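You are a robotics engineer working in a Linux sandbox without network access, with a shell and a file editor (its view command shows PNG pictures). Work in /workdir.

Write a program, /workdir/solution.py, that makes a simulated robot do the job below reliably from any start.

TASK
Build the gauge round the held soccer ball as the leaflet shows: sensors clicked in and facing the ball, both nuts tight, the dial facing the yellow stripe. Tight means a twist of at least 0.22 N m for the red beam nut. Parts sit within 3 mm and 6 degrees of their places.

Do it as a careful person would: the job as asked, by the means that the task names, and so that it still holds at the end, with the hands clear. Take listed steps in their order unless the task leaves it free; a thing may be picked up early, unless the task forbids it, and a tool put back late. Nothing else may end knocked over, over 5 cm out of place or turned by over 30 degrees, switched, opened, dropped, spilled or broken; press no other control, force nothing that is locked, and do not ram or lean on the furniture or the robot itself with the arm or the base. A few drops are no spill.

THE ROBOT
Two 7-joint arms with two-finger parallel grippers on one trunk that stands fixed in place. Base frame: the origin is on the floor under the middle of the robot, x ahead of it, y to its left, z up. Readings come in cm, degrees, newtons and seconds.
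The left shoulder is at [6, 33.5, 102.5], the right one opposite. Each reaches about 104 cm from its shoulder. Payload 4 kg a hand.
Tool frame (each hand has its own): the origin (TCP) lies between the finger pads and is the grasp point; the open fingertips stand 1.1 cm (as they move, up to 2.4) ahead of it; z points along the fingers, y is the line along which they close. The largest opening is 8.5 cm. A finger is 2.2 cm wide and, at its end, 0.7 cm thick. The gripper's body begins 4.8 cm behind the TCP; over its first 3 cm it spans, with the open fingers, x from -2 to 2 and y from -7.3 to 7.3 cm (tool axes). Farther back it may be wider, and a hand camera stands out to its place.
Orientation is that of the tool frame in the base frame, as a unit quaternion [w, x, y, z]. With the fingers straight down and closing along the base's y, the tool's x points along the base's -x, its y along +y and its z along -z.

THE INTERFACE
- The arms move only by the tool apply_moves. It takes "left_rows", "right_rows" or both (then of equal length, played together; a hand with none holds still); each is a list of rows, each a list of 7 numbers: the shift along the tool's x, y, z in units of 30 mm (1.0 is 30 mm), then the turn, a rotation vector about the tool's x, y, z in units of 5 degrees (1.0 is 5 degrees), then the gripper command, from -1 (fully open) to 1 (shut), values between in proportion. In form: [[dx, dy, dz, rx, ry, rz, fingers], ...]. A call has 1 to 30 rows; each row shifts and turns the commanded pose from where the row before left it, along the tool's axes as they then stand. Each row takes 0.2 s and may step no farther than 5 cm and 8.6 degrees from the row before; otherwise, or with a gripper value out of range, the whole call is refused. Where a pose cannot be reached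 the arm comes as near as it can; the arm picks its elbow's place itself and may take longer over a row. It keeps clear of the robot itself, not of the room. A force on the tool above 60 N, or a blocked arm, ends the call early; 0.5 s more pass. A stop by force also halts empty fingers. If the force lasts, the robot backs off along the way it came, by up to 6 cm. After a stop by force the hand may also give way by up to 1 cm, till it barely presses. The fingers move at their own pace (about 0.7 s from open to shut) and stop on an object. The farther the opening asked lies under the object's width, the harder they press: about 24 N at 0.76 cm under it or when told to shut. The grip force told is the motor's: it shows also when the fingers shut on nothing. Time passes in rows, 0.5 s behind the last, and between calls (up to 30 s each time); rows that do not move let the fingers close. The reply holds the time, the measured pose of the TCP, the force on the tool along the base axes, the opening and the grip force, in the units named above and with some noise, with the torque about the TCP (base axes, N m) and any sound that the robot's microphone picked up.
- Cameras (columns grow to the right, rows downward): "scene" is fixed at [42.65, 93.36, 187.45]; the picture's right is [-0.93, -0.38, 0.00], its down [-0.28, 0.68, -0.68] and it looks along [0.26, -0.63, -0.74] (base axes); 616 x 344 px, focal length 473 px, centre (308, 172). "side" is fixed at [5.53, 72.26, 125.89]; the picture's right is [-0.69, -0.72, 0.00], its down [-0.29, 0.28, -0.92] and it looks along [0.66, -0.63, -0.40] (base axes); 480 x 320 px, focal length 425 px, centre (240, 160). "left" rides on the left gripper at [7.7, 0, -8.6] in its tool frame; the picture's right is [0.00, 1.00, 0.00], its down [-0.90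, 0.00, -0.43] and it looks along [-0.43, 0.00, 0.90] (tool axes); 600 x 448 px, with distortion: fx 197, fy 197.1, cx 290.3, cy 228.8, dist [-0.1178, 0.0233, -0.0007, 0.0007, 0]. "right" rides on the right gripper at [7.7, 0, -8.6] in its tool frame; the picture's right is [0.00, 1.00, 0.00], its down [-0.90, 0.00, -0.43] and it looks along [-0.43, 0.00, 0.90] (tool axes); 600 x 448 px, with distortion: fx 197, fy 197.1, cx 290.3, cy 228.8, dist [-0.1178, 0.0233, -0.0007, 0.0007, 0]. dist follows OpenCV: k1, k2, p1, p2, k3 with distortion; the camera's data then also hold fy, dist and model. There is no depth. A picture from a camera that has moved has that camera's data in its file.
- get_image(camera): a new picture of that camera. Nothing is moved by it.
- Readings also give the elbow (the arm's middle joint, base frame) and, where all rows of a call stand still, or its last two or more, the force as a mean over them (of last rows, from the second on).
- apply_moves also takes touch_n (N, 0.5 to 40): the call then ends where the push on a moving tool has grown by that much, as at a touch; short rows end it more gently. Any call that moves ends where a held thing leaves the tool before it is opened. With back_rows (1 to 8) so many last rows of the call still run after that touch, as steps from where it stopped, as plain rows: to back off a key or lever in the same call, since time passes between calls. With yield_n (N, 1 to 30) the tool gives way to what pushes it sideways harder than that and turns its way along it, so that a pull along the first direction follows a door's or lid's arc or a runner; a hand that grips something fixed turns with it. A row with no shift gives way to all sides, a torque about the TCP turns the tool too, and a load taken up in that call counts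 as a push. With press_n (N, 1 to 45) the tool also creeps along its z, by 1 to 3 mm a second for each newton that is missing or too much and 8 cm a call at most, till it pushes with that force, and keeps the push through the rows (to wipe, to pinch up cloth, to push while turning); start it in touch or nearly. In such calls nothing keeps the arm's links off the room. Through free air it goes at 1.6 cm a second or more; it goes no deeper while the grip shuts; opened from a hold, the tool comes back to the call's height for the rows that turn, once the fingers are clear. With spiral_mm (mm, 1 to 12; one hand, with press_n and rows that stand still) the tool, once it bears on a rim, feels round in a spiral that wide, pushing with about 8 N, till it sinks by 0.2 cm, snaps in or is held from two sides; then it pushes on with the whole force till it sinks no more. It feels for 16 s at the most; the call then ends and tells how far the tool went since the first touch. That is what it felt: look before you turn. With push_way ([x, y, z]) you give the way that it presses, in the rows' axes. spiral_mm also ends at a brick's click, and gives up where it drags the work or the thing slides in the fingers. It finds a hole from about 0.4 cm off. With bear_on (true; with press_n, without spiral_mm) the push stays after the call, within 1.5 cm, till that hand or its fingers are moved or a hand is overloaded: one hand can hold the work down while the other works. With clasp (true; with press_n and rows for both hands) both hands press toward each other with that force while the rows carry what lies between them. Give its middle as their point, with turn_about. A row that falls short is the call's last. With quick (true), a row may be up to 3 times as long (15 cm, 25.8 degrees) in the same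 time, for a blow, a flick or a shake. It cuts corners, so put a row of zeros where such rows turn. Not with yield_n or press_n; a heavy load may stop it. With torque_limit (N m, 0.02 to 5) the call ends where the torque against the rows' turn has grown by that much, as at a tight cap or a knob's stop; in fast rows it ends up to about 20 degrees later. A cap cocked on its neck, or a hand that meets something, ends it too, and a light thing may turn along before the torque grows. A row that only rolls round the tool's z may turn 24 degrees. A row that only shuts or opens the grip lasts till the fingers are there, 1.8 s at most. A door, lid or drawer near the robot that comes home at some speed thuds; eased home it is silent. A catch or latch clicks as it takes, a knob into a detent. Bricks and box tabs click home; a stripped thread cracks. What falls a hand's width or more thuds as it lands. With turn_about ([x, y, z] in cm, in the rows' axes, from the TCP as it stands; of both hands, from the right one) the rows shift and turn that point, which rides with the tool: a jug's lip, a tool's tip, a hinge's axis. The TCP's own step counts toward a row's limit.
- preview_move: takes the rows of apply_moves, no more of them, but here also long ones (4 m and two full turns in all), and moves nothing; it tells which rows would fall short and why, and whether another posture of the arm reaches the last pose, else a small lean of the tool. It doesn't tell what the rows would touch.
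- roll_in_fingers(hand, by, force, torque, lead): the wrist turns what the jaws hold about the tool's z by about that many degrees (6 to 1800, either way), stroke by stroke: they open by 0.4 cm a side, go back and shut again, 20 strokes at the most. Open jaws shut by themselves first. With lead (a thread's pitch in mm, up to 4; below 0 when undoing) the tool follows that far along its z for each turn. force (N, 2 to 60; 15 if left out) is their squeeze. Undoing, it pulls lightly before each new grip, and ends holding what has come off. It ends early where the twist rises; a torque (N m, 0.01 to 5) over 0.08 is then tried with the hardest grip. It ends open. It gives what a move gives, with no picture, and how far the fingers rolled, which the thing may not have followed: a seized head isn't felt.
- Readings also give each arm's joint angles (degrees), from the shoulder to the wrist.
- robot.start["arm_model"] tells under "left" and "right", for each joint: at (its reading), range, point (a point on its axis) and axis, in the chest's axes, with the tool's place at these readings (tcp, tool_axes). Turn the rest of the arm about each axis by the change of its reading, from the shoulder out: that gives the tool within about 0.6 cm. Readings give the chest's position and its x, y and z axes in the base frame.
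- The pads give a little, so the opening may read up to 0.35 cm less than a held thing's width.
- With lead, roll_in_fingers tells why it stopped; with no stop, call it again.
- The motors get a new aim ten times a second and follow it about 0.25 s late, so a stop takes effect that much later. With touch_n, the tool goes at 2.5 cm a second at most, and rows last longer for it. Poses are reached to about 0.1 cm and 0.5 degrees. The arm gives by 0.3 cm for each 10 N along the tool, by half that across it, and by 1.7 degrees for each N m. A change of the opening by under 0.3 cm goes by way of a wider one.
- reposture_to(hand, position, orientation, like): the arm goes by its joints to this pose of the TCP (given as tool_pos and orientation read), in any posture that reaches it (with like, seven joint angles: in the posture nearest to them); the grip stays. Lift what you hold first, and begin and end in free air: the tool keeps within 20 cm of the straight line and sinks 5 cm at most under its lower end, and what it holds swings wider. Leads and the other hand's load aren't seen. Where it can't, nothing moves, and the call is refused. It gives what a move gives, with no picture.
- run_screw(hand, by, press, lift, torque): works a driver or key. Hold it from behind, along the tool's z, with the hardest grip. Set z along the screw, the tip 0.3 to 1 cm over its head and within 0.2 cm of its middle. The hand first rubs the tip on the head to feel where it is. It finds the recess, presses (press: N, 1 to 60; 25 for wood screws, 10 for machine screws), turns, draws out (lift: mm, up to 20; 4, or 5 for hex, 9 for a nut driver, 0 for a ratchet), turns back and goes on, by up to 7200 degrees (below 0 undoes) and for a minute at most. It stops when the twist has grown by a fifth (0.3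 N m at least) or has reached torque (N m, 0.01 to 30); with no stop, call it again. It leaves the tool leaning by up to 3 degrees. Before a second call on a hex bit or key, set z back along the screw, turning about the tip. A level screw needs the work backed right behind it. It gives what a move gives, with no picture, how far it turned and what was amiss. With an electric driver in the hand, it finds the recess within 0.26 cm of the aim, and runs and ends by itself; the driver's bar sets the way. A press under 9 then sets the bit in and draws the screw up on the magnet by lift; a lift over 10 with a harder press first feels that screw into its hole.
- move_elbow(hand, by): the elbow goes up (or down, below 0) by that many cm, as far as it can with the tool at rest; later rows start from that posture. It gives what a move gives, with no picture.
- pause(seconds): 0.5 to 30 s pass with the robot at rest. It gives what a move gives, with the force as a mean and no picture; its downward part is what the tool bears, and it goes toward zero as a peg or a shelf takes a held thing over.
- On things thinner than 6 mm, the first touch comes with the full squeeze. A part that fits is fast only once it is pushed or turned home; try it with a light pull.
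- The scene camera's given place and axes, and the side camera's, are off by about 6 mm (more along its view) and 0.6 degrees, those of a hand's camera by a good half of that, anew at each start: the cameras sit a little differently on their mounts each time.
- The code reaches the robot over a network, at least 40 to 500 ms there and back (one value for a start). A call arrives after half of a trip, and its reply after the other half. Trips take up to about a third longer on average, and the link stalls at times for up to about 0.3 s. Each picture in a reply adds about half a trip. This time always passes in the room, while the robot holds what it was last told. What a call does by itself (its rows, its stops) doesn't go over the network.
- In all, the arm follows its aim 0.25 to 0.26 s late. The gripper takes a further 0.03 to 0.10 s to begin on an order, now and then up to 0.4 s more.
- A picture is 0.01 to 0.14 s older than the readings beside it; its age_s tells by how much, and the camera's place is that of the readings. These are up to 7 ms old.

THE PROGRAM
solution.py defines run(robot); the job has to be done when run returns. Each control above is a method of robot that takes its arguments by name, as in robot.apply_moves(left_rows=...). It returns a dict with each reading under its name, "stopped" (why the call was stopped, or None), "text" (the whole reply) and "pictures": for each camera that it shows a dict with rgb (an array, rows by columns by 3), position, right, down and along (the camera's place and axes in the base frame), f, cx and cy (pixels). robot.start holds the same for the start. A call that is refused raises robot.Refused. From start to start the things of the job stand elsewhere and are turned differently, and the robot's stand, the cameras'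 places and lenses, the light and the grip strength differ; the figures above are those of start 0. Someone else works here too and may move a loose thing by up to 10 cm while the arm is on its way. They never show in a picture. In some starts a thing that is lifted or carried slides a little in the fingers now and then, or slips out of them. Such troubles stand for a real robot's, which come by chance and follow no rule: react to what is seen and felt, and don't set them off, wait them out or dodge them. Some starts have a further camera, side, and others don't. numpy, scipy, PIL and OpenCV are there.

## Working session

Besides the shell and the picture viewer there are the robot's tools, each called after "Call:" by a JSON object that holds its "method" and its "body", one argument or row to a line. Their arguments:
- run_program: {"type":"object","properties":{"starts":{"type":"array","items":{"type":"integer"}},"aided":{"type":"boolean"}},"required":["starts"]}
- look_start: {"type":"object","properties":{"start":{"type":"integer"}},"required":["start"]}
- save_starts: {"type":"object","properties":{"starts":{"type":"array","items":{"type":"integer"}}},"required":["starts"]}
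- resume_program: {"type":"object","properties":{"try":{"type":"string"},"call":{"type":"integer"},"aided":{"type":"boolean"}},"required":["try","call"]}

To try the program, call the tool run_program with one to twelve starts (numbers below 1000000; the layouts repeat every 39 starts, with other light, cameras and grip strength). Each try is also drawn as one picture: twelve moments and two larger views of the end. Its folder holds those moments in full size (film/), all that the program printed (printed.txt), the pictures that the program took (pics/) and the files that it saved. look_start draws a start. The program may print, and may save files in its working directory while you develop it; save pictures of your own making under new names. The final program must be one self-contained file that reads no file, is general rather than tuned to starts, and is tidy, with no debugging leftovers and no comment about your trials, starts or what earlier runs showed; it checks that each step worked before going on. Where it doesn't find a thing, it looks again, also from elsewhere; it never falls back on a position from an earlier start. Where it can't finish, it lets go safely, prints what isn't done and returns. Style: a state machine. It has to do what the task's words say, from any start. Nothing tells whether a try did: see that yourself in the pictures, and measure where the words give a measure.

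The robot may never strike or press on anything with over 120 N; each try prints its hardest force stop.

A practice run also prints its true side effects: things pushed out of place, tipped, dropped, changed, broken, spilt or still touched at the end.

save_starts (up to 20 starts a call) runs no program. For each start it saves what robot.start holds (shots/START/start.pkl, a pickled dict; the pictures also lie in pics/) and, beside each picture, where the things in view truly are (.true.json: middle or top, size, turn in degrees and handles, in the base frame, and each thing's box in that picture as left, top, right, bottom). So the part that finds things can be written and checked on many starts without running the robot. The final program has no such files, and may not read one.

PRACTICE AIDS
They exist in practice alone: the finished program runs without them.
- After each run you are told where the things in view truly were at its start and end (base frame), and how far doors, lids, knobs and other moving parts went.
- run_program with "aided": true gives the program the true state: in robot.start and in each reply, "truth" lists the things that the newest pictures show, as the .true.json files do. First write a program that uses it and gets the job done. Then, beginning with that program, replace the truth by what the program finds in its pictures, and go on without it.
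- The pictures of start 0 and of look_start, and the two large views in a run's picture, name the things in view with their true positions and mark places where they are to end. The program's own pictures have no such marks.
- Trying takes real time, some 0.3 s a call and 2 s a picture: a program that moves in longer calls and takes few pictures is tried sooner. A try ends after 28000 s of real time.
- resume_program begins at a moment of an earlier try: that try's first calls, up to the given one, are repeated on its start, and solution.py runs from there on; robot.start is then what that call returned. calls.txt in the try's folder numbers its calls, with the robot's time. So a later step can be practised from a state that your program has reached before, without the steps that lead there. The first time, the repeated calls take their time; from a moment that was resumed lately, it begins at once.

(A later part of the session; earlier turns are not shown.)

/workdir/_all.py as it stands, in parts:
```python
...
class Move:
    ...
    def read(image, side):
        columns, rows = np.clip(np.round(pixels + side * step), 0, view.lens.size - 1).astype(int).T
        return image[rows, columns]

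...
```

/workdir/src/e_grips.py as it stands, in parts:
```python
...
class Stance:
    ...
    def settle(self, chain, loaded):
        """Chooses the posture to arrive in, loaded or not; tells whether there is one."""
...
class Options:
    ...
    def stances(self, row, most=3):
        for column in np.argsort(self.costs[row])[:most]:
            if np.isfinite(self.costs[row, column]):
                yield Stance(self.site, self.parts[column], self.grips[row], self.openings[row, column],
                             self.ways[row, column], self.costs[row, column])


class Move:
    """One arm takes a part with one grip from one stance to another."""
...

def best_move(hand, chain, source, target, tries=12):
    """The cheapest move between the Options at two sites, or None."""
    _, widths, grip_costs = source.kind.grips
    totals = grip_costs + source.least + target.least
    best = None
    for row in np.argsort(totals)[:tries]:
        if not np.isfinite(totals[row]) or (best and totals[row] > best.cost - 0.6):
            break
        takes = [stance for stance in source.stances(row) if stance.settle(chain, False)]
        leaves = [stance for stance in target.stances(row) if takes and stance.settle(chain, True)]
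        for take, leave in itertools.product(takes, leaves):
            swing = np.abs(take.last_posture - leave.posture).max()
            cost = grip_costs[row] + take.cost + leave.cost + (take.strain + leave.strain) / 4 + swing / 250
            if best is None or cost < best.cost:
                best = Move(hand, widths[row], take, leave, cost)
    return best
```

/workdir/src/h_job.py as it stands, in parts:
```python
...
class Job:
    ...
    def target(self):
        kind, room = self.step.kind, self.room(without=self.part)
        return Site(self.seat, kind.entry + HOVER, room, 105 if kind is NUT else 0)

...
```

```bash
cd /workdir; cat src/c_vision.py src/f_finding.py
```

```text
# --------------------------------------------------------------------------- pictures

GRID = 3    # masks are worked out for every third pixel


def camera_pose(picture):
    pose = np.eye(4)
    axes = np.array([picture["right"], picture["down"], picture["along"]], float).T
    pose[:3, :3] = Rotation.from_matrix(axes).as_matrix()
    pose[:3, 3] = picture["position"]
    return pose


def read_pixels(image, pixels):
    """The image's values at pixel places of any array shape (rows, columns, 2)."""
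    pixels = pixels.astype(np.float32)
    return cv2.remap(image, pixels[..., 0], pixels[..., 1], cv2.INTER_LINEAR, borderMode=cv2.BORDER_REPLICATE)


class View:
    """A hand camera's picture, with the tool's pose and opening when it was taken."""

    def __init__(self, picture, lens, opening):
        self.lens, self.opening = lens, opening
        self.tool = camera_pose(picture) @ inverse(lens.given)
        self.rgb = np.asarray(picture["rgb"], np.float32)
        self.smooth = cv2.GaussianBlur(self.rgb, (0, 0), 0.6)
        self.gripper = Solids(gripper_boxes(opening))
        self.maps = {}

    @property
    def camera(self):
        return self.tool @ self.lens.mount

    def project(self, points):
        """Pixels of points in the base frame, and which of them fall in the picture."""
        return self.lens.project(carry(inverse(self.camera), points))

    def in_plain_sight(self, points, blockers=None, ball=None):
        """Which points are in the picture and behind neither gripper, blockers nor ball."""
        eye = self.camera[:3, 3]
        seen = self.project(points)[1]
        seen &= ~self.gripper.hide(carry(inverse(self.tool), points), self.lens.mount[:3, 3], 0.12)
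        if blockers is not None:
            seen &= ~blockers.hide(points, eye, 0.0)
        if ball is not None:
            way = eye - points
            share = np.clip(((ball - points) * way).sum(1) / (way * way).sum(1), 0, 1)
            seen &= np.linalg.norm(points + way * share[:, None] - ball, axis=1) > BALL_RADIUS + 0.2
        return seen

    def on_level(self, pixels, height):
        """Where the rays through pixels come down to a height."""
        rays = self.lens.rays(pixels) @ self.camera[:3, :3].T
        eye = self.camera[:3, 3]
        return eye + rays * ((height - eye[2]) / np.minimum(rays[:, 2], -1e-3))[:, None]

    def open_pixels(self, boxes=(), ball=None):
        """1 where a pixel shows neither the gripper nor one of the boxes nor the ball."""
        rays, eye = self.lens.grid, self.lens.mount[:3, 3]
        hidden = self.gripper.hide(eye + 200 * rays @ self.lens.mount[:3, :3].T, eye, 0.15)
        rays, eye = rays @ self.camera[:3, :3].T, self.camera[:3, 3]
        for solid in boxes:
            way = solid[0][:3, 3] - eye
            near = rays @ way > math.sqrt(max(way @ way - solid[1] @ solid[1], 0))
            hidden[near] |= Solids([solid]).hide(eye + 200 * rays[near], eye, 0.0)
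        if ball is not None:
            hidden |= rays @ (ball - eye) > math.sqrt(max((ball - eye) @ (ball - eye) - BALL_RADIUS ** 2, 0))
        hidden = hidden.reshape(-1, len(range(1, self.lens.size[0], GRID))).astype(np.uint8)
        hidden = cv2.dilate(cv2.resize(hidden, None, fx=GRID, fy=GRID, interpolation=cv2.INTER_NEAREST), np.ones((3, 3)))
        shown = np.zeros(self.rgb.shape[:2], np.float32)
        height, width = np.minimum(shown.shape, hidden.shape) - 3
        shown[3:height, 3:width] = 1 - hidden[3:height, 3:width]
        return shown

    def tints(self):
        """Per pixel: log brightness, redness and yellowness."""
        logs = np.log(cv2.GaussianBlur(self.rgb, (0, 0), 0.9) + 6)
        return np.dstack([logs.mean(2), logs[..., 0] - logs[..., 1], logs[..., 1] - logs[..., 2]])

    def likeness(self, colour):
        """Per pixel, from 0 to 1, how well it matches a colour, judged against the bench's wood."""
        if colour not in self.maps:
            light, red, yellow = np.moveaxis(self.tints() - self.lens.wood, 2, 0)
            self.maps[colour] = COLOURS[colour](light, red, yellow).astype(np.float32)
        return self.maps[colour]


COLOURS = {
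    "blue": lambda light, red, yellow: ramp(-red - yellow, 0.75, 1.15),
    "orange": lambda light, red, yellow: ramp(red, 0.15, 0.33) * ramp(yellow - 0.3 * red, -0.2, -0.02),
    "red": lambda light, red, yellow: ramp(red, 0.12, 0.3) * ramp(0.3 * red - yellow, 0.15, 0.35),
    "yellow": lambda light, red, yellow: ramp(yellow - red, 0.12, 0.32) * ramp(-red, -0.3, -0.15),
    "grey": lambda light, red, yellow: ramp(-red - yellow, 0.2, 0.45) * ramp(red + yellow, -1.2, -0.9),
    "black": lambda light, red, yellow: ramp(-light, 0.5, 1.0),
    "black and white": lambda light, red, yellow: np.maximum(ramp(-light, 0.5, 1.0), ramp(-red - yellow, 0.25, 0.45)),
}


class Lens:
    """A hand camera: its optics, its place on the gripper and the colour that it gives wood."""

    def __init__(self, picture, tool):
        self.given = inverse(tool) @ camera_pose(picture)
        self.mount = self.given
        self.focal = np.array([picture["f"], picture.get("fy", picture["f"])], float)
        self.centre = np.array([picture["cx"], picture["cy"]], float)
        self.distortion = np.array(picture.get("dist", np.zeros(5)), float)
        self.size = np.array(np.shape(picture["rgb"])[1::-1])
        self.wood = None
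        columns, rows = np.meshgrid(*(np.arange(1, size, GRID) for size in self.size))
        self.grid = self.rays(np.c_[columns.ravel(), rows.ravel()])

    def rays(self, pixels):
        matrix = np.array([[self.focal[0], 0, self.centre[0]], [0, self.focal[1], self.centre[1]], [0, 0, 1]])
        flat = cv2.undistortPointsIter(pixels[:, None].astype(float), matrix, self.distortion, None, None,
                                       (cv2.TERM_CRITERIA_COUNT, 25, 0))[:, 0]
        return unit(np.c_[flat, np.ones(len(flat))])

    def project(self, points):
        k1, k2, p1, p2, k3 = self.distortion
        depth = np.maximum(points[..., 2], 0.1)
        x, y = points[..., 0] / depth, points[..., 1] / depth
        r2 = np.minimum(x * x + y * y, 9)
        gain = 1 + r2 * (k1 + r2 * (k2 + r2 * k3))
        pixels = np.stack([x * gain + 2 * p1 * x * y + p2 * (r2 + 2 * x * x),
                           y * gain + 2 * p2 * x * y + p1 * (r2 + 2 * y * y)], -1) * self.focal + self.centre
        u, v = pixels[..., 0], pixels[..., 1]
        return pixels, (depth > 1) & (u > 5) & (v > 5) & (u < self.size[0] - 6) & (v < self.size[1] - 6)


# --------------------------------------------------------------------------- fitting edges

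def visible_edges(shape, eye):
    """Which edge samples show from the eye, given in the shape's own axes."""
    toward = unit(eye - shape.points)
    a, b = (shape.normals_a * toward).sum(1), (shape.normals_b * toward).sum(1)
    silhouette = a * b < 0
    crease = (shape.kinds != Shape.ROUND) & (np.minimum(a, b) > 0.2)
    shown = np.flatnonzero(silhouette | crease)
    own = Solids(shape.boxes)
    touching = (own.distances(shape.points[shown]) < 0.03).sum(0)
    return shown[~own.hide(shape.points[shown], eye, -0.04) & ((touching < 2) | silhouette[shown])]


def nearest_edges(image, pixels, normals, reach):
    """Along each normal, the offset to the most telling edge within reach, and its contrast."""
    offsets = np.arange(-reach - 1.5, reach + 1.6, 0.5)
    line = pixels[:, None] + offsets[None, :, None] * normals[:, None]
    side = (normals[:, ::-1] * [-1.2, 1.2])[:, None]
    profile = sum(read_pixels(image, line + k * side) for k in (-1, 0, 1)) / 3
    slope = np.linalg.norm(profile[:, 4:] - profile[:, :-4], axis=2)
    left, middle, right = slope[:, :-2], slope[:, 1:-1], slope[:, 2:]
    places = offsets[3:-3]
    merit = np.sqrt(middle) * ((middle >= left) & (middle > right)) * np.exp(-0.5 * (places / (0.8 * reach)) ** 2)
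    best = merit.argmax(1)
    rows = np.arange(len(best))
    left, middle, right = left[rows, best], middle[rows, best], right[rows, best]
    fine = 0.25 * (left - right) / np.minimum(left - 2 * middle + right, -1e-6)
    return places[best] + np.clip(fine, -0.25, 0.25), middle * (merit[rows, best] > 0)


class Sighting:
    """One shape in one view. place(values) gives the shape's pose, mount(values) the camera's."""

    def __init__(self, view, shape, place, blockers=None, ball=None, mount=None):
        self.view, self.shape, self.place = view, shape, place
        self.blockers, self.ball = blockers, ball
        self.mount = mount or (lambda values: view.lens.mount)

    def pixels(self, values, points):
        to_camera = inverse(self.view.tool @ self.mount(values)) @ self.place(values)
        return self.view.lens.project(carry(to_camera, points))[0]

    def pick(self, values):
        pose = self.place(values)
        shown = visible_edges(self.shape, carry(inverse(pose), self.view.camera[:3, 3]))
        return shown[self.view.in_plain_sight(carry(pose, self.shape.points[shown]), self.blockers, self.ball)]

    def measure(self, values, reach):
        shown = self.pick(values)
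        self.points = self.shape.points[shown]
        self.found = self.normals = np.zeros((0, 2))
        self.weights = np.zeros(0)
        if len(shown):
            pixels = self.pixels(values, self.points)
            along = unit(self.pixels(values, self.points + 0.05 * self.shape.tangents[shown]) - pixels)
            self.normals = along[:, ::-1] * [-1, 1]
            offsets, contrast = nearest_edges(self.view.smooth, pixels, self.normals, reach)
            self.found = pixels + offsets[:, None] * self.normals
            self.weights = ramp(contrast, 4, 22)

    def misses(self, values):
        return ((self.pixels(values, self.points) - self.found) * self.normals).sum(1)


class Fit:
    """Moves values until the sightings' edges lie on the pictures' edges.

    spread tells how far each value may be from zero. Afterwards, support is the share of edge
    samples that lie on an edge, count their number and doubt each value's standard error.
    """

    def __init__(self, sightings, spread, values=None, reaches=(4, 3, 2, 2)):
        spread = np.asarray(spread, float)
        values = np.zeros(len(spread)) if values is None else np.array(values, float)

        def misses(at):
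            return np.concatenate([sighting.misses(at) for sighting in sightings])

        for reach in reaches:
            for sighting in sightings:
                sighting.measure(values, reach)
            contrast = np.concatenate([sighting.weights for sighting in sightings])
            miss = misses(values)
            slopes = np.array([(misses(values + step) - miss) / 0.01 for step in np.eye(len(values)) * 0.01]).T
            step = np.zeros(len(values))
            for scale in (0.5, 0.35, 0.25, 0.25):
                weights = contrast / (1 + ((miss + slopes @ step) / (scale * reach)) ** 2) ** 2
                normal = slopes.T @ (slopes * weights[:, None]) + np.diag(spread ** -2)
                step = -np.linalg.solve(normal, slopes.T @ (weights * miss) + values / spread ** 2)
            values = values + step
        good = (np.abs(miss + slopes @ step) < 1.0) & (contrast > 0.15)
        self.values, self.count = values, int(good.sum())
        self.support = self.count / max(len(good), 1)
        self.doubt = np.sqrt(np.diag(np.linalg.inv(normal)))


# --------------------------------------------------------------------------- finding things

DICE = np.random.default_rng(1)


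def on_bench(points, margin=0.0):
    x, y = points[..., 0], points[..., 1]
    return (x > BENCH_FRONT + margin) & (x < BENCH_BACK + 10) & (y > BENCH_RIGHT + margin) & (y < BENCH_LEFT - margin)


def wood_tint(views):
    """The bench's colour in one camera: the warmer half of what lies where the bench is."""
    samples = []
    for view in views:
        rows, columns = (index[::40] for index in np.nonzero(view.open_pixels()))
        samples.append(view.tints()[rows, columns][on_bench(view.on_level(np.c_[columns, rows], BENCH_TOP), 2)])
    samples = np.concatenate(samples)
    warmth = samples[:, 1] + samples[:, 2]
    return np.median(samples[warmth > np.median(warmth)], 0)


def tint_at(views, colour, points):
    """The mean likeness to a colour of what the views show at some points."""
    values = [read_pixels(view.likeness(colour), view.project(points)[0][None])[0, view.in_plain_sight(points)]
              for view in views]
    return np.concatenate(values + [[0.0]]).mean()


def find_stripe(views):
    """The base's rough pose from its yellow stripe, or None."""
    top = BENCH_TOP + PLATE_THICKNESS
    points = np.concatenate([view.on_level(np.argwhere(view.likeness("yellow") * view.open_pixels() > 0.5)[:, ::-1], top)
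                             for view in views if (view.likeness("yellow") > 0.5).any()] + [np.zeros((0, 3))])
    points = np.unique(np.round(points[on_bench(points), :2] * 4), axis=0) / 4
    if len(points) < 60:
        return None
    pairs = points[DICE.integers(len(points), size=(300, 2))]
    across = unit(pairs[:, 0] - pairs[:, 1])[:, ::-1] * [1, -1]
    near = np.abs(((points - pairs[:, :1]) * across[:, None]).sum(2)) < 0.7
    points = points[near[(near.sum(1) * across.any(1)).argmax()]]
    way = np.linalg.svd(points - points.mean(0), full_matrices=False)[2][0]
    places = np.sort((points - points.mean(0)) @ way)
    start = places[(np.searchsorted(places, places + 40.5) - np.arange(len(places))).argmax()]
    end = places[places < start + 40.5][-1]
    if end - start < 37:
        return None
    middle = shift(*(points.mean(0) + way * (start + end) / 2), top) @ turn(z=math.degrees(math.atan2(way[1], way[0])))
    plate = np.array([[-3.5, y, 0] for y in (-21, -14, -12, 12, 14, 21)])
    return max((middle @ turn(z=side) @ shift(5.5) for side in (90, -90)),
               key=lambda pose: tint_at(views, "grey", carry(pose, plate)))


def resemblance(view, shown, kind, poses, reach):
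    """For each pose, summed over its edges in sight: how well they show, and their number.

    An edge counts for its contrast, a silhouette also for the part's colour ending there.
    reach is in pixels to either side.
    """
    shape, some, eye = kind.shape, kind.coarse, view.camera[:3, 3]
    eyes = np.einsum("nij,ni->nj", poses[:, :3, :3], eye - poses[:, :3, 3])
    toward = unit(eyes[:, None] - shape.points[some])
    a, b = (toward * shape.normals_a[some]).sum(2), (toward * shape.normals_b[some]).sum(2)
    pose, edge = np.nonzero((a * b < 0) | ((np.minimum(a, b) > 0.2) & (shape.kinds[some] == Shape.OUTLINE)))
    silhouette, sample = (a * b < 0)[pose, edge], some[edge]
    out = np.cross(shape.tangents[sample], toward[pose, edge])
    out *= np.sign((out * (shape.normals_a + shape.normals_b)[sample]).sum(1) + 1e-9)[:, None]
    to_camera = (inverse(view.camera) @ poses)[pose]
    points = np.einsum("nij,nj->ni", to_camera[:, :3, :3], shape.points[sample]) + to_camera[:, :3, 3]
    pixels, inside = view.lens.project(points)
    step = reach * unit(view.lens.project(points + 0.05 * np.einsum("nij,nj->ni", to_camera[:, :3, :3], out))[0] - pixels)

    def read(image, side):
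        columns, rows = np.clip(np.round(pixels + side * step), 0, view.lens.size - 1).astype(int).T
        return image[rows, columns]

    likeness = view.likeness(kind.colour)
    weight = inside * read(shown, 1) * read(shown, -1)
    contrast = ramp(np.linalg.norm(read(view.smooth, 1) - read(view.smooth, -1), axis=1), 8, 40)
    colour = read(likeness, -1) - 0.7 * read(likeness, 1)
    merit = np.where(silhouette, 0.3 * contrast + 0.7 * colour, contrast * 0.8)
    sums, counts = np.bincount(pose, weight * merit, len(poses)), np.bincount(pose, weight, len(poses))
    pixels, inside = view.project(carry(poses, shape.telltales[:, :3]))
    columns, rows = np.moveaxis(np.clip(np.round(pixels), 0, view.lens.size - 1).astype(int), -1, 0)
    weight = 3 * inside * shown[rows, columns]
    return sums + (weight * (0.3 + (likeness[rows, columns] - 0.5) * shape.telltales[:, 3])).sum(1), counts + weight.sum(1)


def jostle(poses, pivot, frame, spread):
    """Each pose moved by chance along the frame's axes and turned about its pivot."""
    steps = DICE.normal(size=(len(poses), 6)) * spread
    turns = Rotation.from_rotvec(steps[:, 3:] @ frame[:3, :3].T, degrees=True).as_matrix()
    pivots, moved = carry(poses, pivot[None])[:, 0], poses.copy()
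    moved[:, :3, :3] = turns @ poses[:, :3, :3]
    moved[:, :3, 3] = pivots + steps[:, :3] @ frame[:3, :3].T - moved[:, :3, :3] @ pivot
    return moved


class Freedom:
    """How far a part's pose may be off, along and about a frame's axes, round a pivot in the part."""

    def __init__(self, spread, pivot, frame=np.eye(4)):
        self.spread, self.pivot, self.frame = np.array(spread, float), np.asarray(pivot, float), frame

    def mover(self, pose):
        at = self.frame.copy()
        at[:3, 3] = carry(pose, self.pivot)
        rest = inverse(at) @ pose
        return lambda values: at @ nudge(values[:6]) @ rest


def lying(kind):
    """The freedom of a part that rests on something level."""
    size = np.linalg.norm(np.ptp(kind.shape.points, axis=0))
    return Freedom([0.7, 0.7, 0.02, 0.1, 0.1, min(20, 90 / size)], kind.middle)


class Match:
    """A part's pose that fits some views, and how sure it is."""

    def __init__(self, pose, fit, score):
        self.pose, self.support, self.count, self.doubt, self.score = pose, fit.support, fit.count, fit.doubt, score
        self.merit = (self.support + 3 * score) / 4

    @property
    def sure(self):
        return self.count >= 25 and self.support > 0.5 and self.merit > 0.5


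class Search:
    """Looks for one kind of part in some views; boxes and the ball are known things in them."""

    def __init__(self, views, kind, boxes, ball):
        self.views, self.kind, self.ball = views, kind, ball
        self.blockers = Solids(boxes) if boxes else None
        self.shown = [view.open_pixels(boxes, ball) for view in views]

    def scores(self, poses, reach):
        sums, counts = np.sum([resemblance(view, shown, self.kind, poses, reach)
                               for view, shown in zip(self.views, self.shown)], 0)
        return sums / (counts + 8)

    def scatter(self, rests, count):
        """Poses by chance that put some bit of the part where its colour shows."""
        poses = [np.zeros((0, 4, 4))]
        for view, shown in zip(self.views, self.shown):
            pixels = np.argwhere(view.likeness(self.kind.colour) * shown > 0.6)[:, ::-1]
            pixels = pixels[on_bench(view.on_level(pixels, BENCH_TOP + 2), -2)] if len(pixels) else pixels
            if len(pixels) > 20:
                laid = np.array(spins(2))[DICE.integers(180, size=count)] @ np.array(rests)[DICE.integers(len(rests), size=count)]
                bits = self.kind.shape.points[DICE.integers(len(self.kind.shape.points), size=count)]
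                bits = np.einsum("nij,nj->ni", laid[:, :3, :3], 0.7 * bits + 0.3 * self.kind.middle) + laid[:, :3, 3]
                laid[:, :2, 3] += (view.on_level(DICE.choice(pixels, count), bits[:, 2]) - bits)[:, :2]
                poses.append(laid[on_bench(carry(laid, self.kind.middle[None])[:, 0])])
        return np.concatenate(poses)

    def breed(self, poses, freedom, families=6):
        """Improves the best few unlike poses by trial, from coarse to fine."""
        scores, heads = self.scores(poses, 4), []
        middles = carry(poses, self.kind.middle[None])[:, 0]
        while len(heads) < families and scores.max(initial=0) > 0.15:
            best = scores.argmax()
            heads.append(poses[best])
            turned = np.abs(poses[:, :3, :3] - poses[best, :3, :3]).max((1, 2)) > 0.5
            scores[(np.linalg.norm(middles - middles[best], axis=1) < 2) & ~turned] = 0
        heads = np.reshape(heads, (-1, 4, 4))
        for scale, reach in ((1, 4), (0.7, 3), (0.4, 3), (0.25, 2), (0.12, 1.5)):
            if len(heads):
                young = jostle(np.repeat(heads, 60, 0), freedom.pivot, freedom.frame, freedom.spread * scale)
                young[::60] = heads
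                heads = young[self.scores(young, reach).reshape(-1, 60).argmax(1) + 60 * np.arange(len(heads))]
        return heads

    def fit(self, pose, freedom, reaches=(3, 2, 2)):
        place = freedom.mover(pose)
        fit = Fit([Sighting(view, self.kind.shape, place, self.blockers, self.ball) for view in self.views],
                  freedom.spread, reaches=reaches)
        pose = place(fit.values)
        return Match(pose, fit, self.scores(pose[None], 2)[0])

    def best_of(self, poses, freedom, most=4):
        order = np.argsort(-self.scores(poses, 2))[:most] if len(poses) else []
        return max((self.fit(poses[i], freedom) for i in order), key=lambda match: match.merit, default=None)

    def near(self, pose, freedom):
        """The part where it is thought to be, or as far from there as its freedom lets it be."""
        match = self.fit(pose, freedom, (4, 3, 2, 2))
        tries = jostle(np.tile(pose, (500, 1, 1)), freedom.pivot, freedom.frame, freedom.spread)
        other = self.best_of(self.breed(tries, Freedom(freedom.spread / 2, freedom.pivot, freedom.frame), 2), freedom)
        return other if other and other.merit > match.merit + 0.02 else match

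    def anywhere(self, rests):
        """The best match among the part's poses at rest, wherever on the bench it is."""
        freedom = lying(self.kind)
        heads = self.breed(self.scatter(rests, 2400 // len(self.views)), freedom, 10)
        if not len(heads):
            return None
        best = heads[self.scores(heads, 2).argmax()]
        middle = carry(best, self.kind.middle)[:2]
        others = np.array([shift(*middle) @ spin @ rest for rest in rests for spin in spins(15)]
                          + [shift(*middle) @ turn(z=180) @ shift(*-middle) @ best])
        heads = np.concatenate([best[None], self.breed(others, freedom)])
        return max((self.fit(pose, freedom) for pose in heads), key=lambda match: match.merit + 0.04 * match.pose[2, 2])
```

```bash
cd /workdir; cat devhead.py devlog.py fake.py dev.py build.py tools.py; cat shots/0/*scene*.true.json 2>/dev/null | head -c 3000; ls shots/0 shots/0/pics
```

```text
import sys,os,glob,json,pickle
sys.path.insert(0,'/workdir')
from devlog import *
def true_parts(things):
    out=[]
    for t in things:
        c=t['centre']; n=t['name']; y=t['yaw']; z0,z1=t['foot_top_z']; T=shift(c[0],c[1],z0)@turn(z=y)
        if n=='profile post': out.append((POST,shift(*c)@turn(z=y)@turn(x=-t['tilt'])@shift(z=-15.3)))
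        if n=='square spacer': out.append((SPACER,T))
        if n=='sensor carrier': out.append((CARRIER,T@shift(-1.8)))
        if n=='gauge beam': out.append((BEAM,T))
        if n=='gauge bush': out.append((BUSH,T@shift(z=1.4)))
        if n=='red beam nut': out.append((NUT,T))
        if n=='distance sensor': out.append((SENSOR,T@shift(z=1.0)))
        if n=='dial gauge': out.append((DIAL,T@turn(z=90)@shift(z=3.6)))
    return out


class Dev:
    stop_after=None; truth=False
    def begin(s,job,state):
        st=job.robot.start
        if st['time']>0:
            d=s.saved
            job.base,job.block=d['base'],d['block']
            for h,a in job.arms.items(): a.lens.mount,a.lens.wood,a.aimed,a.fingers=d['arms'][h]
            for p,(pose,built) in zip(job.parts,d['parts']): p.pose,p.built=pose,built
            for t,i in zip(job.steps,d['steps']): t.part=None if i is None else job.parts[i]
            LOG.n=d['n']; LOG.t=st['time']
            return job.next_step
        return state
    def prepare(s,robot):
        st=robot.start
        s.start=int(os.getcwd().split('start')[-1].split('_')[0])
        if st['time']>0:
            fs=sorted(glob.glob('/workdir/runs/*_start%d*/state_%.1f.pkl'%(s.start,st['time'])))
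            s.saved=pickle.load(open(fs[-1],'rb'))
            for k,v in s.saved['start'].items():
                if k=='pictures' or k not in st: st[k]=v
            for k,v in s.saved['start0'].items(): st.setdefault('_'+k,v)
    def enter(s,job,state):
        LOG.tag='%s/%s'%(job.step.name if job.step else '',state.__name__); LOG('==',LOG.tag,'cpu %.0f'%time.process_time())
        if state.__name__=='next_step':
            pickle.dump(dict(base=job.base,block=job.block,arms={h:(a.lens.mount,a.lens.wood,a.aimed,a.fingers) for h,a in job.arms.items()},
                parts=[(p.pose,p.built) for p in job.parts],steps=[None if t.part is None else job.parts.index(t.part) for t in job.steps],n=LOG.n,
                start={**job.arms['left'].readings,'pictures':{h:job.robot.start['pictures'][h] for h in job.arms}},start0={},given={h:a.lens.given for h,a in job.arms.items()}),open('state_%.1f.pkl'%LOG.t,'wb'))
            LOG('SAVED',LOG.n,LOG.t)
            if s.stop_after is not None and sum(t.part is not None for t in job.steps)>=s.stop_after: raise Done()
    def fill(s,job):
        import tools
        T=true_parts(tools.truth(s.start%39))
        for K,p in T:
            next(q for q in job.parts if q.kind is K and q.pose is None).pose=p
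            if K is DIAL: job.block=p@turn(z=-90)@shift(-6.1)
    def match(s,name,m,pose,frame=None):
        F=np.eye(4) if frame is None else frame.copy()
        if frame is None: F[:3,3]=pose[:3,3]
        LOG('  match',name,six(inverse(F)@m.pose@inverse(pose)@F),'sup %.2f n %d sc %.2f'%(m.support,m.count,m.score),m.doubt[:6])
        pickle.dump(dict(pose=m.pose,prior=pose),open('m%04d.pkl'%LOG.n,'wb'))
class Done(Exception): pass
DEV=Dev()
import pickle,time,os,re
import numpy as np
from scipy.spatial.transform import Rotation
np.set_printoptions(precision=2,suppress=True,linewidth=250)
class Log:
    def __init__(s): s.f=None; s.n=0; s.pics=0; s.t=0; s.tag=''
    def __call__(s,*a):
        if s.f is None: s.f=open('log.txt' if '/runs/' in os.getcwd() else '/dev/stdout','a')
        print(*[('%.2f'%x if isinstance(x,float) else x) for x in a],file=s.f,flush=True)
    def call(s,arm,control,k,o):
        s.n+=1; h=arm.hand; s.t=o['time']
        g={a:(np.round(b,2).tolist()) for a,b in k.items() if not a.endswith('rows') and a not in('hand','position','orientation','like','push_way','turn_about')}
        n=len(k.get(h+'_rows',[])); extra=[l for l in o['text'].split('\n') if not re.match(r'(time|left|right|chest|stopped|truth)',l)]
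        s(f"  #{s.n} t{o['time']} {h[0]} {control[:5]}{n or ''} {g or ''} p{np.array(o[h+'_tool_pos'])} F{o.get(h+'_mean force',o[h+'_wrist_force'])} T{o[h+'_wrist_torque']} w{o[h+'_gripper_width']}/{o[h+'_grasp_force']}",(o['stopped'] or '').replace('the commanded pose','cp')[:170],'|'.join(extra)[:300])
    def picture(s,arm,p):
        s.n+=1; s.pics+=1
        q={k:v for k,v in p.items() if k!='rgb'}
        import cv2
        cv2.imwrite(f'p{s.n:04d}.png',np.asarray(p['rgb'])[...,::-1])
        pickle.dump(dict(pic=q,hand=arm.hand,opening=arm.opening,given=arm.lens.given,mount=arm.lens.mount,wood=arm.lens.wood,held=arm.held,tag=s.tag),open(f'p{s.n:04d}.pkl','wb'))
        s(f"  #{s.n} picture {arm.hand}")
LOG=Log()
def desc(T):
    z=T[:3,2]; return 'p%s yaw%.0f pitch%.0f %s'%(T[:3,3].round(1),np.degrees(np.arctan2(z[1],z[0])),np.degrees(np.arccos(np.clip(-z[2],-1,1))),'camup' if T[2,0]>0 else 'camdown')
def six(T): return '%s%s'%(T[:3,3].round(2),np.degrees(Rotation.from_matrix(T[:3,:3]).as_rotvec()).round(1))
"""kinematic stand-in to catch crashes offline"""
import sys,pickle,os,time,numpy as np
os.makedirs('/tmp/f_start%s'%sys.argv[1],exist_ok=True); os.chdir('/tmp/f_start%s'%sys.argv[1])
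sys.path.insert(0,'/workdir')
import solution as S
class Robot:
    class Refused(Exception): pass
    def __init__(s,n):
        s.start=pickle.load(open(f'/workdir/shots/{n}/start.pkl','rb')); s.r=dict(s.start); s.t=0
        s.C={h:S.Chain(s.start,h) for h in S.HANDS}; s.q={h:np.array(s.start[h+'_joint angles']) for h in S.HANDS}; s.w={h:8.54 for h in S.HANDS}
    def reply(s):
        o={'stopped':None,'text':'','time':round(s.t,1)}
        for h in S.HANDS:
            T=s.C[h].forward(s.q[h][None])[0][0]; x,y,z,w=S.Rotation.from_matrix(T[:3,:3]).as_quat()
            o.update({h+'_tool_pos':T[:3,3],h+'_orientation':[w,x,y,z],h+'_joint angles':s.q[h],h+'_gripper_width':s.w[h],h+'_wrist_force':[0,0,0],h+'_mean force':[0,0,0],h+'_wrist_torque':[0,0,0],h+'_grasp_force':0})
        return o
    def reposture_to(s,hand,position,orientation,like):
        s.t+=1+np.abs(s.q[hand]-like).max()/20; s.q[hand]=np.array(like); return s.reply()
    def apply_moves(s,**k):
        for h in S.HANDS:
            T=s.C[h].forward(s.q[h][None])[0][0]
            for r in k.get(h+'_rows',[]):
                T=T@S.nudge(np.r_[np.array(r[:3])*3,np.array(r[3:6])*5]); q,ok=s.C[h].follow(s.q[h][None],T); s.q[h]=q[0]; s.t+=.2
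                if not ok[0] or not np.isfinite(s.C[h].strain(q)[0]): print('SHORT',q)
                s.w[h]=8.54*(1-r[6])/2 if r[6]<1 else job.move.width
        s.t+=.9; return s.reply()
    def get_image(s,camera):
        p=dict(s.start['pictures'][camera]); T=s.C[camera].forward(s.q[camera][None])[0][0]@job.arms[camera].lens.given
        p.update(position=T[:3,3],right=T[:3,0],down=T[:3,1],along=T[:3,2]); return {'pictures':{camera:p}}
class M:
    def __init__(s,p): s.pose=p; s.sure=True; s.support=s.score=s.merit=1; s.count=99; s.doubt=np.zeros(6)
S.Search.__init__=lambda *a,**k:None; S.Search.near=lambda s,p,f:M(p)
S.find_stripe=lambda v:S.shift(71.83,-9.81,75.2); S.Job.calibrate=lambda s,v:None; S.wood_tint=lambda v:np.zeros(3)
S.LOG.picture=lambda *a:None; S.DEV.match=lambda *a:None
if len(sys.argv)>2: exec(sys.argv[2])
r=Robot(int(sys.argv[1])); S.DEV.prepare(r); job=S.Job(r)
try: job.run()
except S.Done: pass
print('robot time',r.t,'cpu',time.process_time())
import sys,glob,os
from devlog import *
_src=''.join(open(f).read() for f in sorted(glob.glob('/workdir/src/[a-y]_*.py')))
exec(compile(_src,'/workdir/_all.py','exec'),globals())
open('/workdir/_all.py','w').write(_src)
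from tools import *
def tool_of(o,h):
    q=o[h+'_orientation']; T=np.eye(4); T[:3,:3]=Rotation.from_quat([*q[1:],q[0]]).as_matrix(); T[:3,3]=o[h+'_tool_pos']; return T
def overlay(sightings,values,scale=3,pad=15,size=None,gam=0.75):
    v=sightings[0].view
    allp=np.concatenate([s.pixels(values,s.points) for s in sightings if len(s.points)])
    lo=np.maximum(allp.min(0)-pad,0).astype(int); hi=np.minimum(allp.max(0)+pad,v.lens.size).astype(int)
    if size: scale=size/max(hi-lo)
    im=cv2.resize((255*(v.rgb[lo[1]:hi[1],lo[0]:hi[0]]/255)**gam).astype(np.uint8),None,fx=scale,fy=scale,interpolation=cv2.INTER_CUBIC)
    for s in sightings:
        if not len(s.points): continue
        m=s.misses(values)
        for p,e,w in zip(s.pixels(values,s.points),m,s.weights):
            q=(p-lo+0.5)*scale-0.5
            cv2.circle(im,(int(round(q[0])),int(round(q[1]))),1,(0,255,0) if abs(e)<0.6 and w>0.15 else ((255,0,0) if w>0.15 else (0,128,255)),-1)
    return im
class DimSighting(Sighting):
    """shape rebuilt from values"""
    def __init__(s,view,make,idx,place,**k):
        s.make,s.idx,s.cache=make,idx,{}
        super().__init__(view,None,place,**k)
    def shp(s,values):
        k=tuple(np.round(values[s.idx],6))
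        if k not in s.cache: s.cache[k]=s.make(*k)
        return s.cache[k]
    def measure(s,values,reach):
        s.shape=s.shp(values); s.sel=s.pick(values); s.cur=None; Sighting.measure(s,values,reach)
    def misses(s,values):
        sh=s.shp(values); assert len(sh.points)==len(s.shape.points)
        return ((s.pixels(values,sh.points[s.sel])-s.found)*s.normals).sum(1)
class FixedShape(Shape):
    def __init__(s,n): super().__init__(); s.n=n
    def edge(s,a,b,*r):
        L=np.linalg.norm(np.subtract(a,b)); s.spacing=L/s.n; Shape.edge(s,a,b,*r)
def true_parts(things):
    out=[]
    for t in things:
        c=t['centre']; n=t['name']; y=t['yaw']; z0,z1=t['foot_top_z']; T=shift(c[0],c[1],z0)@turn(z=y)
        if n=='profile post': out.append((POST,shift(*c)@turn(z=y)@turn(x=-t['tilt'])@shift(z=-15.3)))
        if n=='square spacer': out.append((SPACER,T))
        if n=='sensor carrier': out.append((CARRIER,T@shift(-1.8)))
        if n=='gauge beam': out.append((BEAM,T))
        if n=='gauge bush': out.append((BUSH,T@shift(z=1.4)))
        if n=='red beam nut': out.append((NUT,T))
        if n=='distance sensor': out.append((SENSOR,T@shift(z=1.0)))
        if n=='dial gauge': out.append((DIAL,T@turn(z=90)@shift(z=3.6)))
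    return out

def load_view(run,n,lens=None):
    d=pickle.load(open(f'/workdir/runs/{run}/p{n:04d}.pkl','rb')); p=d['pic']; p['rgb']=cv2.imread(f'/workdir/runs/{run}/p{n:04d}.png')[...,::-1].copy()
    if lens is None:
        lens=Lens(p,camera_pose(p)@inverse(d['given'])); lens.mount=d['mount']; lens.wood=d['wood']
    v=View(p,lens,d['opening']); v.d=d; return v
def show(v,kind,pose,size=400,pad=20,**k):
    s=Sighting(v,kind.shape,lambda x:pose,**k); s.measure(None,2)
    return overlay([s],None,size=size,pad=pad) if len(s.points) else np.zeros((10,10,3),np.uint8)
import sys,glob,re
src=''.join(open(f).read() for f in sorted(glob.glob('/workdir/src/[a-y]_*.py')))
if sys.argv[1]=='final':
    src=''.join(l for l in src.splitlines(True) if not l.rstrip().endswith('# dev'))
else:
    src=src+open('/workdir/devhead.py').read()+'\n'+'\n'.join(sys.argv[2:])+'''
def run(robot):
    DEV.prepare(robot); job=Job(robot)
    if robot.start['time']>0:
        for h,a in job.arms.items(): a.lens.given=DEV.saved['given'][h]
    try: job.run()
    except Done: pass
    except Exception:
        import traceback; LOG(traceback.format_exc()); raise
'''
open('/workdir/solution.py','w').write(src)
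import json,glob,pickle,os
import numpy as np
from PIL import Image, ImageDraw
def truth(s):
    T={}
    out=[]
    for f in glob.glob(f'/workdir/shots/{s}/pics/*.true.json'):
        for t in json.load(open(f))['things']:
            k=(t['name'],tuple(t['centre']))
            if k not in T: T[k]=t
    return list(T.values())
def sheet(files,cols,out,scale=1,labels=None):
    ims=[Image.open(f).convert('RGB') if isinstance(f,str) else (f if isinstance(f,Image.Image) else Image.fromarray(f)) for f in files]
    w=max(i.size[0] for i in ims);h=max(i.size[1] for i in ims)
    w=int(w*scale);h=int(h*scale)
    S=Image.new('RGB',(w*cols,h*((len(ims)+cols-1)//cols)))
    for k,i in enumerate(ims):
        i=i.resize((int(i.size[0]*scale),int(i.size[1]*scale)),Image.LANCZOS)
        if labels: ImageDraw.Draw(i).text((3,3),str(labels[k]),fill=(255,255,0))
        S.paste(i,((k%cols)*w,(k//cols)*h))
    S.save(out)
import cv2
def project(c,X):
    X=np.asarray(X,float)-c['position']
    x=X@c['right'];y=X@c['down'];z=X@c['along']
    x=x/z;y=y/z
    if 'dist' in c:
        k1,k2,p1,p2,k3=c['dist'];r2=x*x+y*y;f=1+r2*(k1+r2*(k2+r2*k3))
        x,y=x*f+2*p1*x*y+p2*(r2+2*x*x),y*f+p1*(r2+2*y*y)+2*p2*x*y
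    return np.stack([c['cx']+c['f']*x,c['cy']+c.get('fy',c['f'])*y],-1)
def rectify(c,o,u,v,w,h,res):
    a,b=np.meshgrid(np.arange(int(w*res))/res,np.arange(int(h*res))/res)
    P=np.array(o)+a[...,None]*np.array(u)+b[...,None]*np.array(v)
    m=project(c,P).astype(np.float32)
    return cv2.remap(np.ascontiguousarray(c['rgb']),m[...,0],m[...,1],cv2.INTER_CUBIC)
def ray(c,u,v):
    if 'dist' in c:
        K=np.array([[c['f'],0,c['cx']],[0,c['fy'],c['cy']],[0,0,1]])
        x,y=cv2.undistortPointsIter(np.array([[[u,v]]],float),K,np.array(c['dist']),None,None,(3,50,1e-9))[0,0]
    else: x,y=(u-c['cx'])/c['f'],(v-c['cy'])/c['f']
    r=c['along']+c['right']*x+c['down']*y; return c['position'],r/np.linalg.norm(r)
def onz(c,u,v,z):
    p,r=ray(c,u,v); return p+r*(z-p[2])/r[2]
def tri(rs):
    A=sum(np.eye(3)-np.outer(r,r) for p,r in rs); b=sum((np.eye(3)-np.outer(r,r))@p for p,r in rs); return np.linalg.solve(A,b)
def pics(run): return {k:list(o['pictures'].values())[0] for k,o in pickle.load(open(f'/workdir/runs/{run}/pics.pkl','rb')).items()}
def topview(c,cx,cy,z,size,px=480,yaw=0):
    res=px/size; a=np.radians(yaw); f=np.array([np.cos(a),np.sin(a),0]); l=np.array([-np.sin(a),np.cos(a),0])
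    im=rectify(c,np.array([cx,cy,z])+f*size/2+l*size/2,-l,-f,size,size,res).copy()
    for k in range(-int(size/2),int(size/2)+1):
        q=int(round(px/2+k*res))
        for m in range(-int(size/2),int(size/2)+1):
            cv2.circle(im,(q,int(round(px/2+m*res))),1,(0,255,0) if (k or m) else (255,0,255),-1)
    return im
np.set_printoptions(precision=3,suppress=True,linewidth=200)
shots/0:
pics
start.pkl

shots/0/pics:
000_left.json
000_left.png
000_left.true.json
000_right.json
000_right.png
000_right.true.json
000_scene.json
000_scene.png
000_scene.true.json
000_side.json
000_side.png
000_side.true.json
```

View /workdir/start0/pics/000_scene.png

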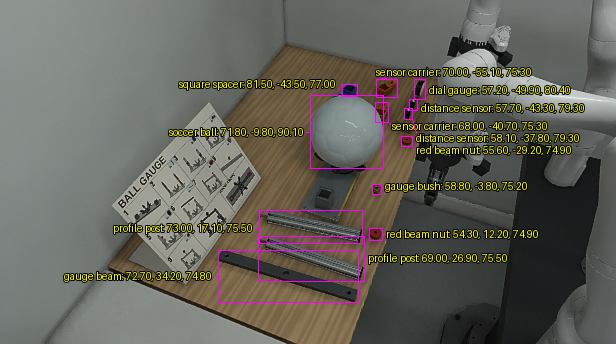

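```bash
cd /workdir; python3 - <<'E'
import re
s=open('src/e_grips.py').read()
old=s[s.index('def best_move'):]
new='''def best_move(hand, chain, source, target, tries=14):
    """The cheapest move between the Options at two sites, or None."""
    grips, widths, grip_costs = source.kind.grips
    totals = grip_costs + source.least + target.least
    best = None
    for _ in range(tries):
        row = totals.argmin()
        if not np.isfinite(totals[row]) or (best and totals[row] > best.cost - 0.6):
            break
        totals[np.abs(grips[:, :3, :3] - grips[row, :3, :3]).max((1, 2)) < 0.01] = np.inf
        takes = [stance for stance in source.stances(row) if stance.settle(chain, False)]
        leaves = [stance for stance in target.stances(row) if takes and stance.settle(chain, True)]
        for take, leave in itertools.product(takes, leaves):
            swing = np.abs(take.last_posture - leave.posture).max()
            cost = grip_costs[row] + take.cost + leave.cost + (take.strain + leave.strain) / 4 + swing / 250
            if best is None or cost < best.cost:
                best = Move(hand, widths[row], take, leave, cost)
    return best
'''
open('src/e_grips.py','w').write(s.replace(old,new))
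E
python3 build.py dev "DEV.stop_after=6"; timeout 200 python3 fake.py 0 2>&1 | grep -E "^plan|SETBACK|robot time|SHORT|Error|error" | head -30
```

```text
plan True left 2.76 p[71.7 16.9 76.9] yaw-19 pitch0 camup 4.80 -> p[ 70.4 -27.3  89.2] yaw-0 pitch90 camup 4.80
plan True left 2.71 p[65.7 26.8 76.9] yaw-26 pitch0 camup 4.80 -> p[70.4  7.7 87.2] yaw0 pitch90 camup 4.80
plan True right 3.08 p[ 80.9 -43.4  79.2] yaw-10 pitch60 camup 5.00 -> p[ 71.2 -27.3  85.4] yaw-0 pitch60 camup 5.80
plan True right 3.71 p[ 82.  -38.7  80.3] yaw61 pitch50 camup 5.80 -> p[69.8  7.7 86.5] yaw-0 pitch50 camup 5.80
plan False right 2.47 p[ 67.9 -38.9  76.8] yaw-87 pitch0 camdown 6.20 -> p[ 55.8 -18.3  76.8] yaw-30 pitch0 camdown 6.20
plan True right 4.18 p[ 55.4 -18.1  76.5] yaw-30 pitch60 camdown 6.20 -> p[ 71.8 -27.7  88.7] yaw90 pitch60 camdown 6.20
plan False right 2.41 p[ 70.8 -53.3  77.4] yaw-115 pitch10 camdown 6.20 -> p[ 55.6 -18.2  77.4] yaw-30 pitch10 camdown 6.20
plan True left 2.59 p[ 55.2 -18.   76.8] yaw-30 pitch60 camup 6.20 -> p[71.8  8.3 89. ] yaw-90 pitch60 camup 6.20
robot time 344.314777958634 cpu 31.106722537
```

Call:
{"method": "run_program", "body": {
  "starts": [0,1,2,3]
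}}

```text
start 0: the program ran to its end; ended at 92 s after 30 calls; force stops 0; side effects: frame post0 is still touched; picture: runs/008_start0/film.png
truly, at the start (base frame, cm): profile post middle [73.0, 17.1, 75.5], turned -82.0 degrees; square spacer middle [83.0, -36.9, 77.0], turned -119.0 degrees; sensor carrier middle [68.0, -40.7, 75.3], turned -87.0 degrees; profile post middle [69.0, 26.9, 75.5], turned -89.0 degrees; square spacer middle [81.5, -43.5, 77.0], turned -100.0 degrees; sensor carrier middle [70.0, -55.1, 75.3], turned -115.0 degrees; gauge beam middle [72.7, 34.2, 74.8], turned 4.0 degrees; gauge bush middle [58.8, -3.8, 75.2], turned -112.0 degrees; dial gauge middle [57.2, -49.9, 80.4], turned -94.0 degrees; distance sensor middle [58.1, -37.8, 79.3], turned -94.0 degrees; red beam nut middle [54.3, 12.2, 74.9], turned -88.0 degrees; distance sensor middle [57.7, -43.3, 79.3], turned -94.0 degrees; red beam nut middle [55.6, -29.2, 74.9], turned -75.0 degrees; soccer ball middle [71.8, -9.8, 90.1], turned 150.0 degrees
truly, at the end (base frame, cm): profile post middle [78.8, -38.7, 114.4], turned -135.0 degrees; square spacer middle [83.0, -36.9, 77.0], turned -119.0 degrees; sensor carrier middle [68.0, -40.7, 75.3], turned -87.0 degrees; profile post middle [69.0, 26.9, 75.5], turned -89.0 degrees; square spacer middle [81.5, -43.5, 77.0], turned -100.0 degrees; sensor carrier middle [70.0, -55.1, 75.3], turned -115.0 degrees; gauge beam middle [72.7, 34.2, 74.8], turned 4.0 degrees; gauge bush middle [58.8, -3.8, 75.2], turned -112.0 degrees; dial gauge middle [57.2, -49.9, 80.4], turned -94.0 degrees; distance sensor middle [58.1, -37.8, 79.3], turned -94.0 degrees; red beam nut middle [54.3, 12.2, 74.9],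 turned -88.0 degrees; distance sensor middle [57.7, -43.3, 79.3], turned -94.0 degrees; red beam nut middle [55.6, -29.2, 74.9], turned -75.0 degrees; gauge block middle [57.7, -43.8, 76.1], turned -94.0 degrees; soccer ball middle [71.8, -9.8, 90.1], turned 150.0 degrees
right post: it found no way there; nothing moved

start 1: the program ran to its end; ended at 86 s after 28 calls; force stops 0; side effects: frame post0 is still touched; picture: runs/008_start1/film.png
truly, at the start (base frame, cm): profile post middle [71.8, 17.3, 75.5], turned -83.0 degrees; square spacer middle [84.4, -35.1, 77.0], turned -103.0 degrees; sensor carrier middle [64.2, -37.4, 75.3], turned -90.0 degrees; profile post middle [70.9, 23.9, 75.5], turned -90.0 degrees; square spacer middle [70.2, -41.5, 77.0], turned -92.0 degrees; sensor carrier middle [69.1, -54.5, 75.3], turned -102.0 degrees; gauge beam middle [75.9, 30.3, 74.8], turned -2.0 degrees; gauge bush middle [55.4, -8.0, 75.2], turned -106.0 degrees; dial gauge middle [56.5, -49.3, 80.4], turned -93.0 degrees; distance sensor middle [57.0, -37.2, 79.3], turned -93.0 degrees; red beam nut middle [58.7, 10.1, 74.9], turned -84.0 degrees; distance sensor middle [56.8, -42.7, 79.3], turned -93.0 degrees; red beam nut middle [58.5, -29.2, 74.9], turned -73.0 degrees; soccer ball middle [71.8, -9.8, 90.1], turned 150.0 degrees; gauge block middle [56.7, -43.2, 76.1], turned -93.0 degrees
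truly, at the end (base frame, cm): profile post middle [75.5, -36.9, 97.3], turned -120.0 degrees; square spacer middle [84.4, -35.1, 77.0], turned -103.0 degrees; sensor carrier middle [64.2, -37.4, 75.3], turned -90.0 degrees; profile post middle [70.9, 23.9, 75.5], turned -90.0 degrees; square spacer middle [70.2, -41.5, 77.0], turned -92.0 degrees; sensor carrier middle [69.1, -54.5, 75.3], turned -102.0 degrees; gauge beam middle [75.9, 30.3, 74.8], turned -2.0 degrees; gauge bush middle [55.4, -8.0, 75.2], turned -106.0 degrees; dial gauge middle [56.5, -49.3, 80.4], turned -93.0 degrees; distance sensor middle [57.0, -37.2, 79.3], turned -93.0 degrees; red beam nut middle [58.7, 10.1, 74.9], turned -84.0 degrees; distance sensor middle [56.8, -42.7, 79.3], turned -93.0 degrees; red beam nut middle [58.5, -29.2, 74.9], turned -73.0 degrees; soccer ball middle [71.8, -9.8, 90.1], turned 150.0 degrees; gauge block middle [56.7, -43.2, 76.1], turned -93.0 degrees
right post: it found no way there; nothing moved

start 2: the program ran to its end; ended at 75 s after 26 calls; force stops 0; side effects: frame post0 is still touched; picture: runs/008_start2/film.png
truly, at the start (base frame, cm): profile post middle [73.9, 16.7, 75.5], turned -100.0 degrees; square spacer middle [87.7, -32.1, 77.0], turned -96.0 degrees; sensor carrier middle [68.1, -38.5, 75.3], turned -84.0 degrees; profile post middle [69.6, 26.0, 75.5], turned -95.0 degrees; square spacer middle [86.1, -40.3, 77.0], turned -113.0 degrees; sensor carrier middle [74.4, -54.0, 75.3], turned -80.0 degrees; gauge beam middle [72.0, 35.9, 74.8], turned -3.0 degrees; gauge bush middle [59.4, 3.1, 75.2], turned -105.0 degrees; dial gauge middle [56.3, -54.7, 80.4], turned -94.0 degrees; distance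 sensor middle [57.0, -42.7, 79.3], turned -94.0 degrees; red beam nut middle [58.3, 9.2, 74.9], turned -90.0 degrees; distance sensor middle [56.7, -48.2, 79.3], turned -94.0 degrees; red beam nut middle [58.0, -31.9, 74.9], turned -126.0 degrees; soccer ball middle [71.8, -9.8, 90.1], turned 150.0 degrees
truly, at the end (base frame, cm): profile post middle [73.9, 16.5, 80.5], turned -100.0 degrees; square spacer middle [87.7, -32.1, 77.0], turned -96.0 degrees; sensor carrier middle [68.1, -38.5, 75.3], turned -84.0 degrees; profile post middle [69.6, 26.0, 75.5], turned -95.0 degrees; square spacer middle [86.1, -40.3, 77.0], turned -113.0 degrees; sensor carrier middle [74.4, -54.0, 75.3], turned -80.0 degrees; gauge beam middle [72.0, 35.9, 74.8], turned -3.0 degrees; gauge bush middle [59.4, 3.1, 75.2], turned -105.0 degrees; dial gauge middle [56.3, -54.7, 80.4], turned -94.0 degrees; distance sensor middle [57.0, -42.7, 79.3], turned -94.0 degrees; red beam nut middle [58.3, 9.2, 74.9], turned -90.0 degrees; distance sensor middle [56.7, -48.2, 79.3], turned -94.0 degrees; red beam nut middle [58.0, -31.9, 74.9], turned -126.0 degrees; soccer ball middle [71.8, -9.8, 90.1], turned 150.0 degrees; leaflet middle [107.6, 21.0, 87.3], turned -88.0 degrees; gauge block middle [56.7, -48.7, 76.1], turned -94.0 degrees
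right post: no clear way for the left arm

start 3: the program ran to its end; ended at 73 s after 26 calls; force stops 0; side effects: frame post0 is still touched; picture: runs/008_start3/film.png
truly, at the start (base frame, cm): profile post middle [74.6, 19.1, 75.5], turned -86.0 degrees; square spacer middle [80.2, -34.3, 77.0], turned -60.0 degrees; sensor carrier middle [67.0, -38.3, 75.3], turned -93.0 degrees; profile post middle [73.1, 24.9, 75.5], turned -90.0 degrees; square spacer middle [87.7, -34.0, 77.0], turned -121.0 degrees; sensor carrier middle [66.3, -49.9, 75.3], turned -90.0 degrees; gauge beam middle [76.9, 32.2, 74.8], turned -4.0 degrees; gauge bush middle [56.3, 3.7, 75.2], turned -108.0 degrees; dial gauge middle [58.1, -48.2, 80.4], turned -84.0 degrees; distance sensor middle [56.8, -36.2, 79.3], turned -84.0 degrees; red beam nut middle [56.2, 11.0, 74.9], turned -111.0 degrees; distance sensor middle [57.4, -41.7, 79.3], turned -84.0 degrees; red beam nut middle [58.3, -28.8, 74.9], turned -90.0 degrees; soccer ball middle [71.8, -9.8, 90.1], turned 150.0 degrees; gauge block middle [57.4, -42.2, 76.1], turned -84.0 degrees
truly, at the end (base frame, cm): profile post middle [74.7, 19.0, 80.4], turned -86.0 degrees; square spacer middle [80.2, -34.3, 77.0], turned -60.0 degrees; sensor carrier middle [67.0, -38.3, 75.3], turned -93.0 degrees; profile post middle [73.1, 24.9, 75.5], turned -90.0 degrees; square spacer middle [87.7, -34.0, 77.0], turned -121.0 degrees; sensor carrier middle [66.3, -49.9, 75.3], turned -90.0 degrees; gauge beam middle [76.9, 32.2, 74.8], turned -4.0 degrees; gauge bush middle [56.3, 3.7, 75.2], turned -108.0 degrees; dial gauge middle [58.1, -48.2, 80.4], turned -84.0 degrees; distance sensor middle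 [56.8, -36.2, 79.3], turned -84.0 degrees; red beam nut middle [56.2, 11.0, 74.9], turned -111.0 degrees; distance sensor middle [57.4, -41.7, 79.3], turned -84.0 degrees; red beam nut middle [58.3, -28.8, 74.9], turned -90.0 degrees; soccer ball middle [71.8, -9.8, 90.1], turned 150.0 degrees; leaflet middle [108.2, 27.2, 87.3], turned -90.0 degrees; gauge block middle [57.4, -42.2, 76.1], turned -84.0 degrees
right post: no clear way for the left arm
```

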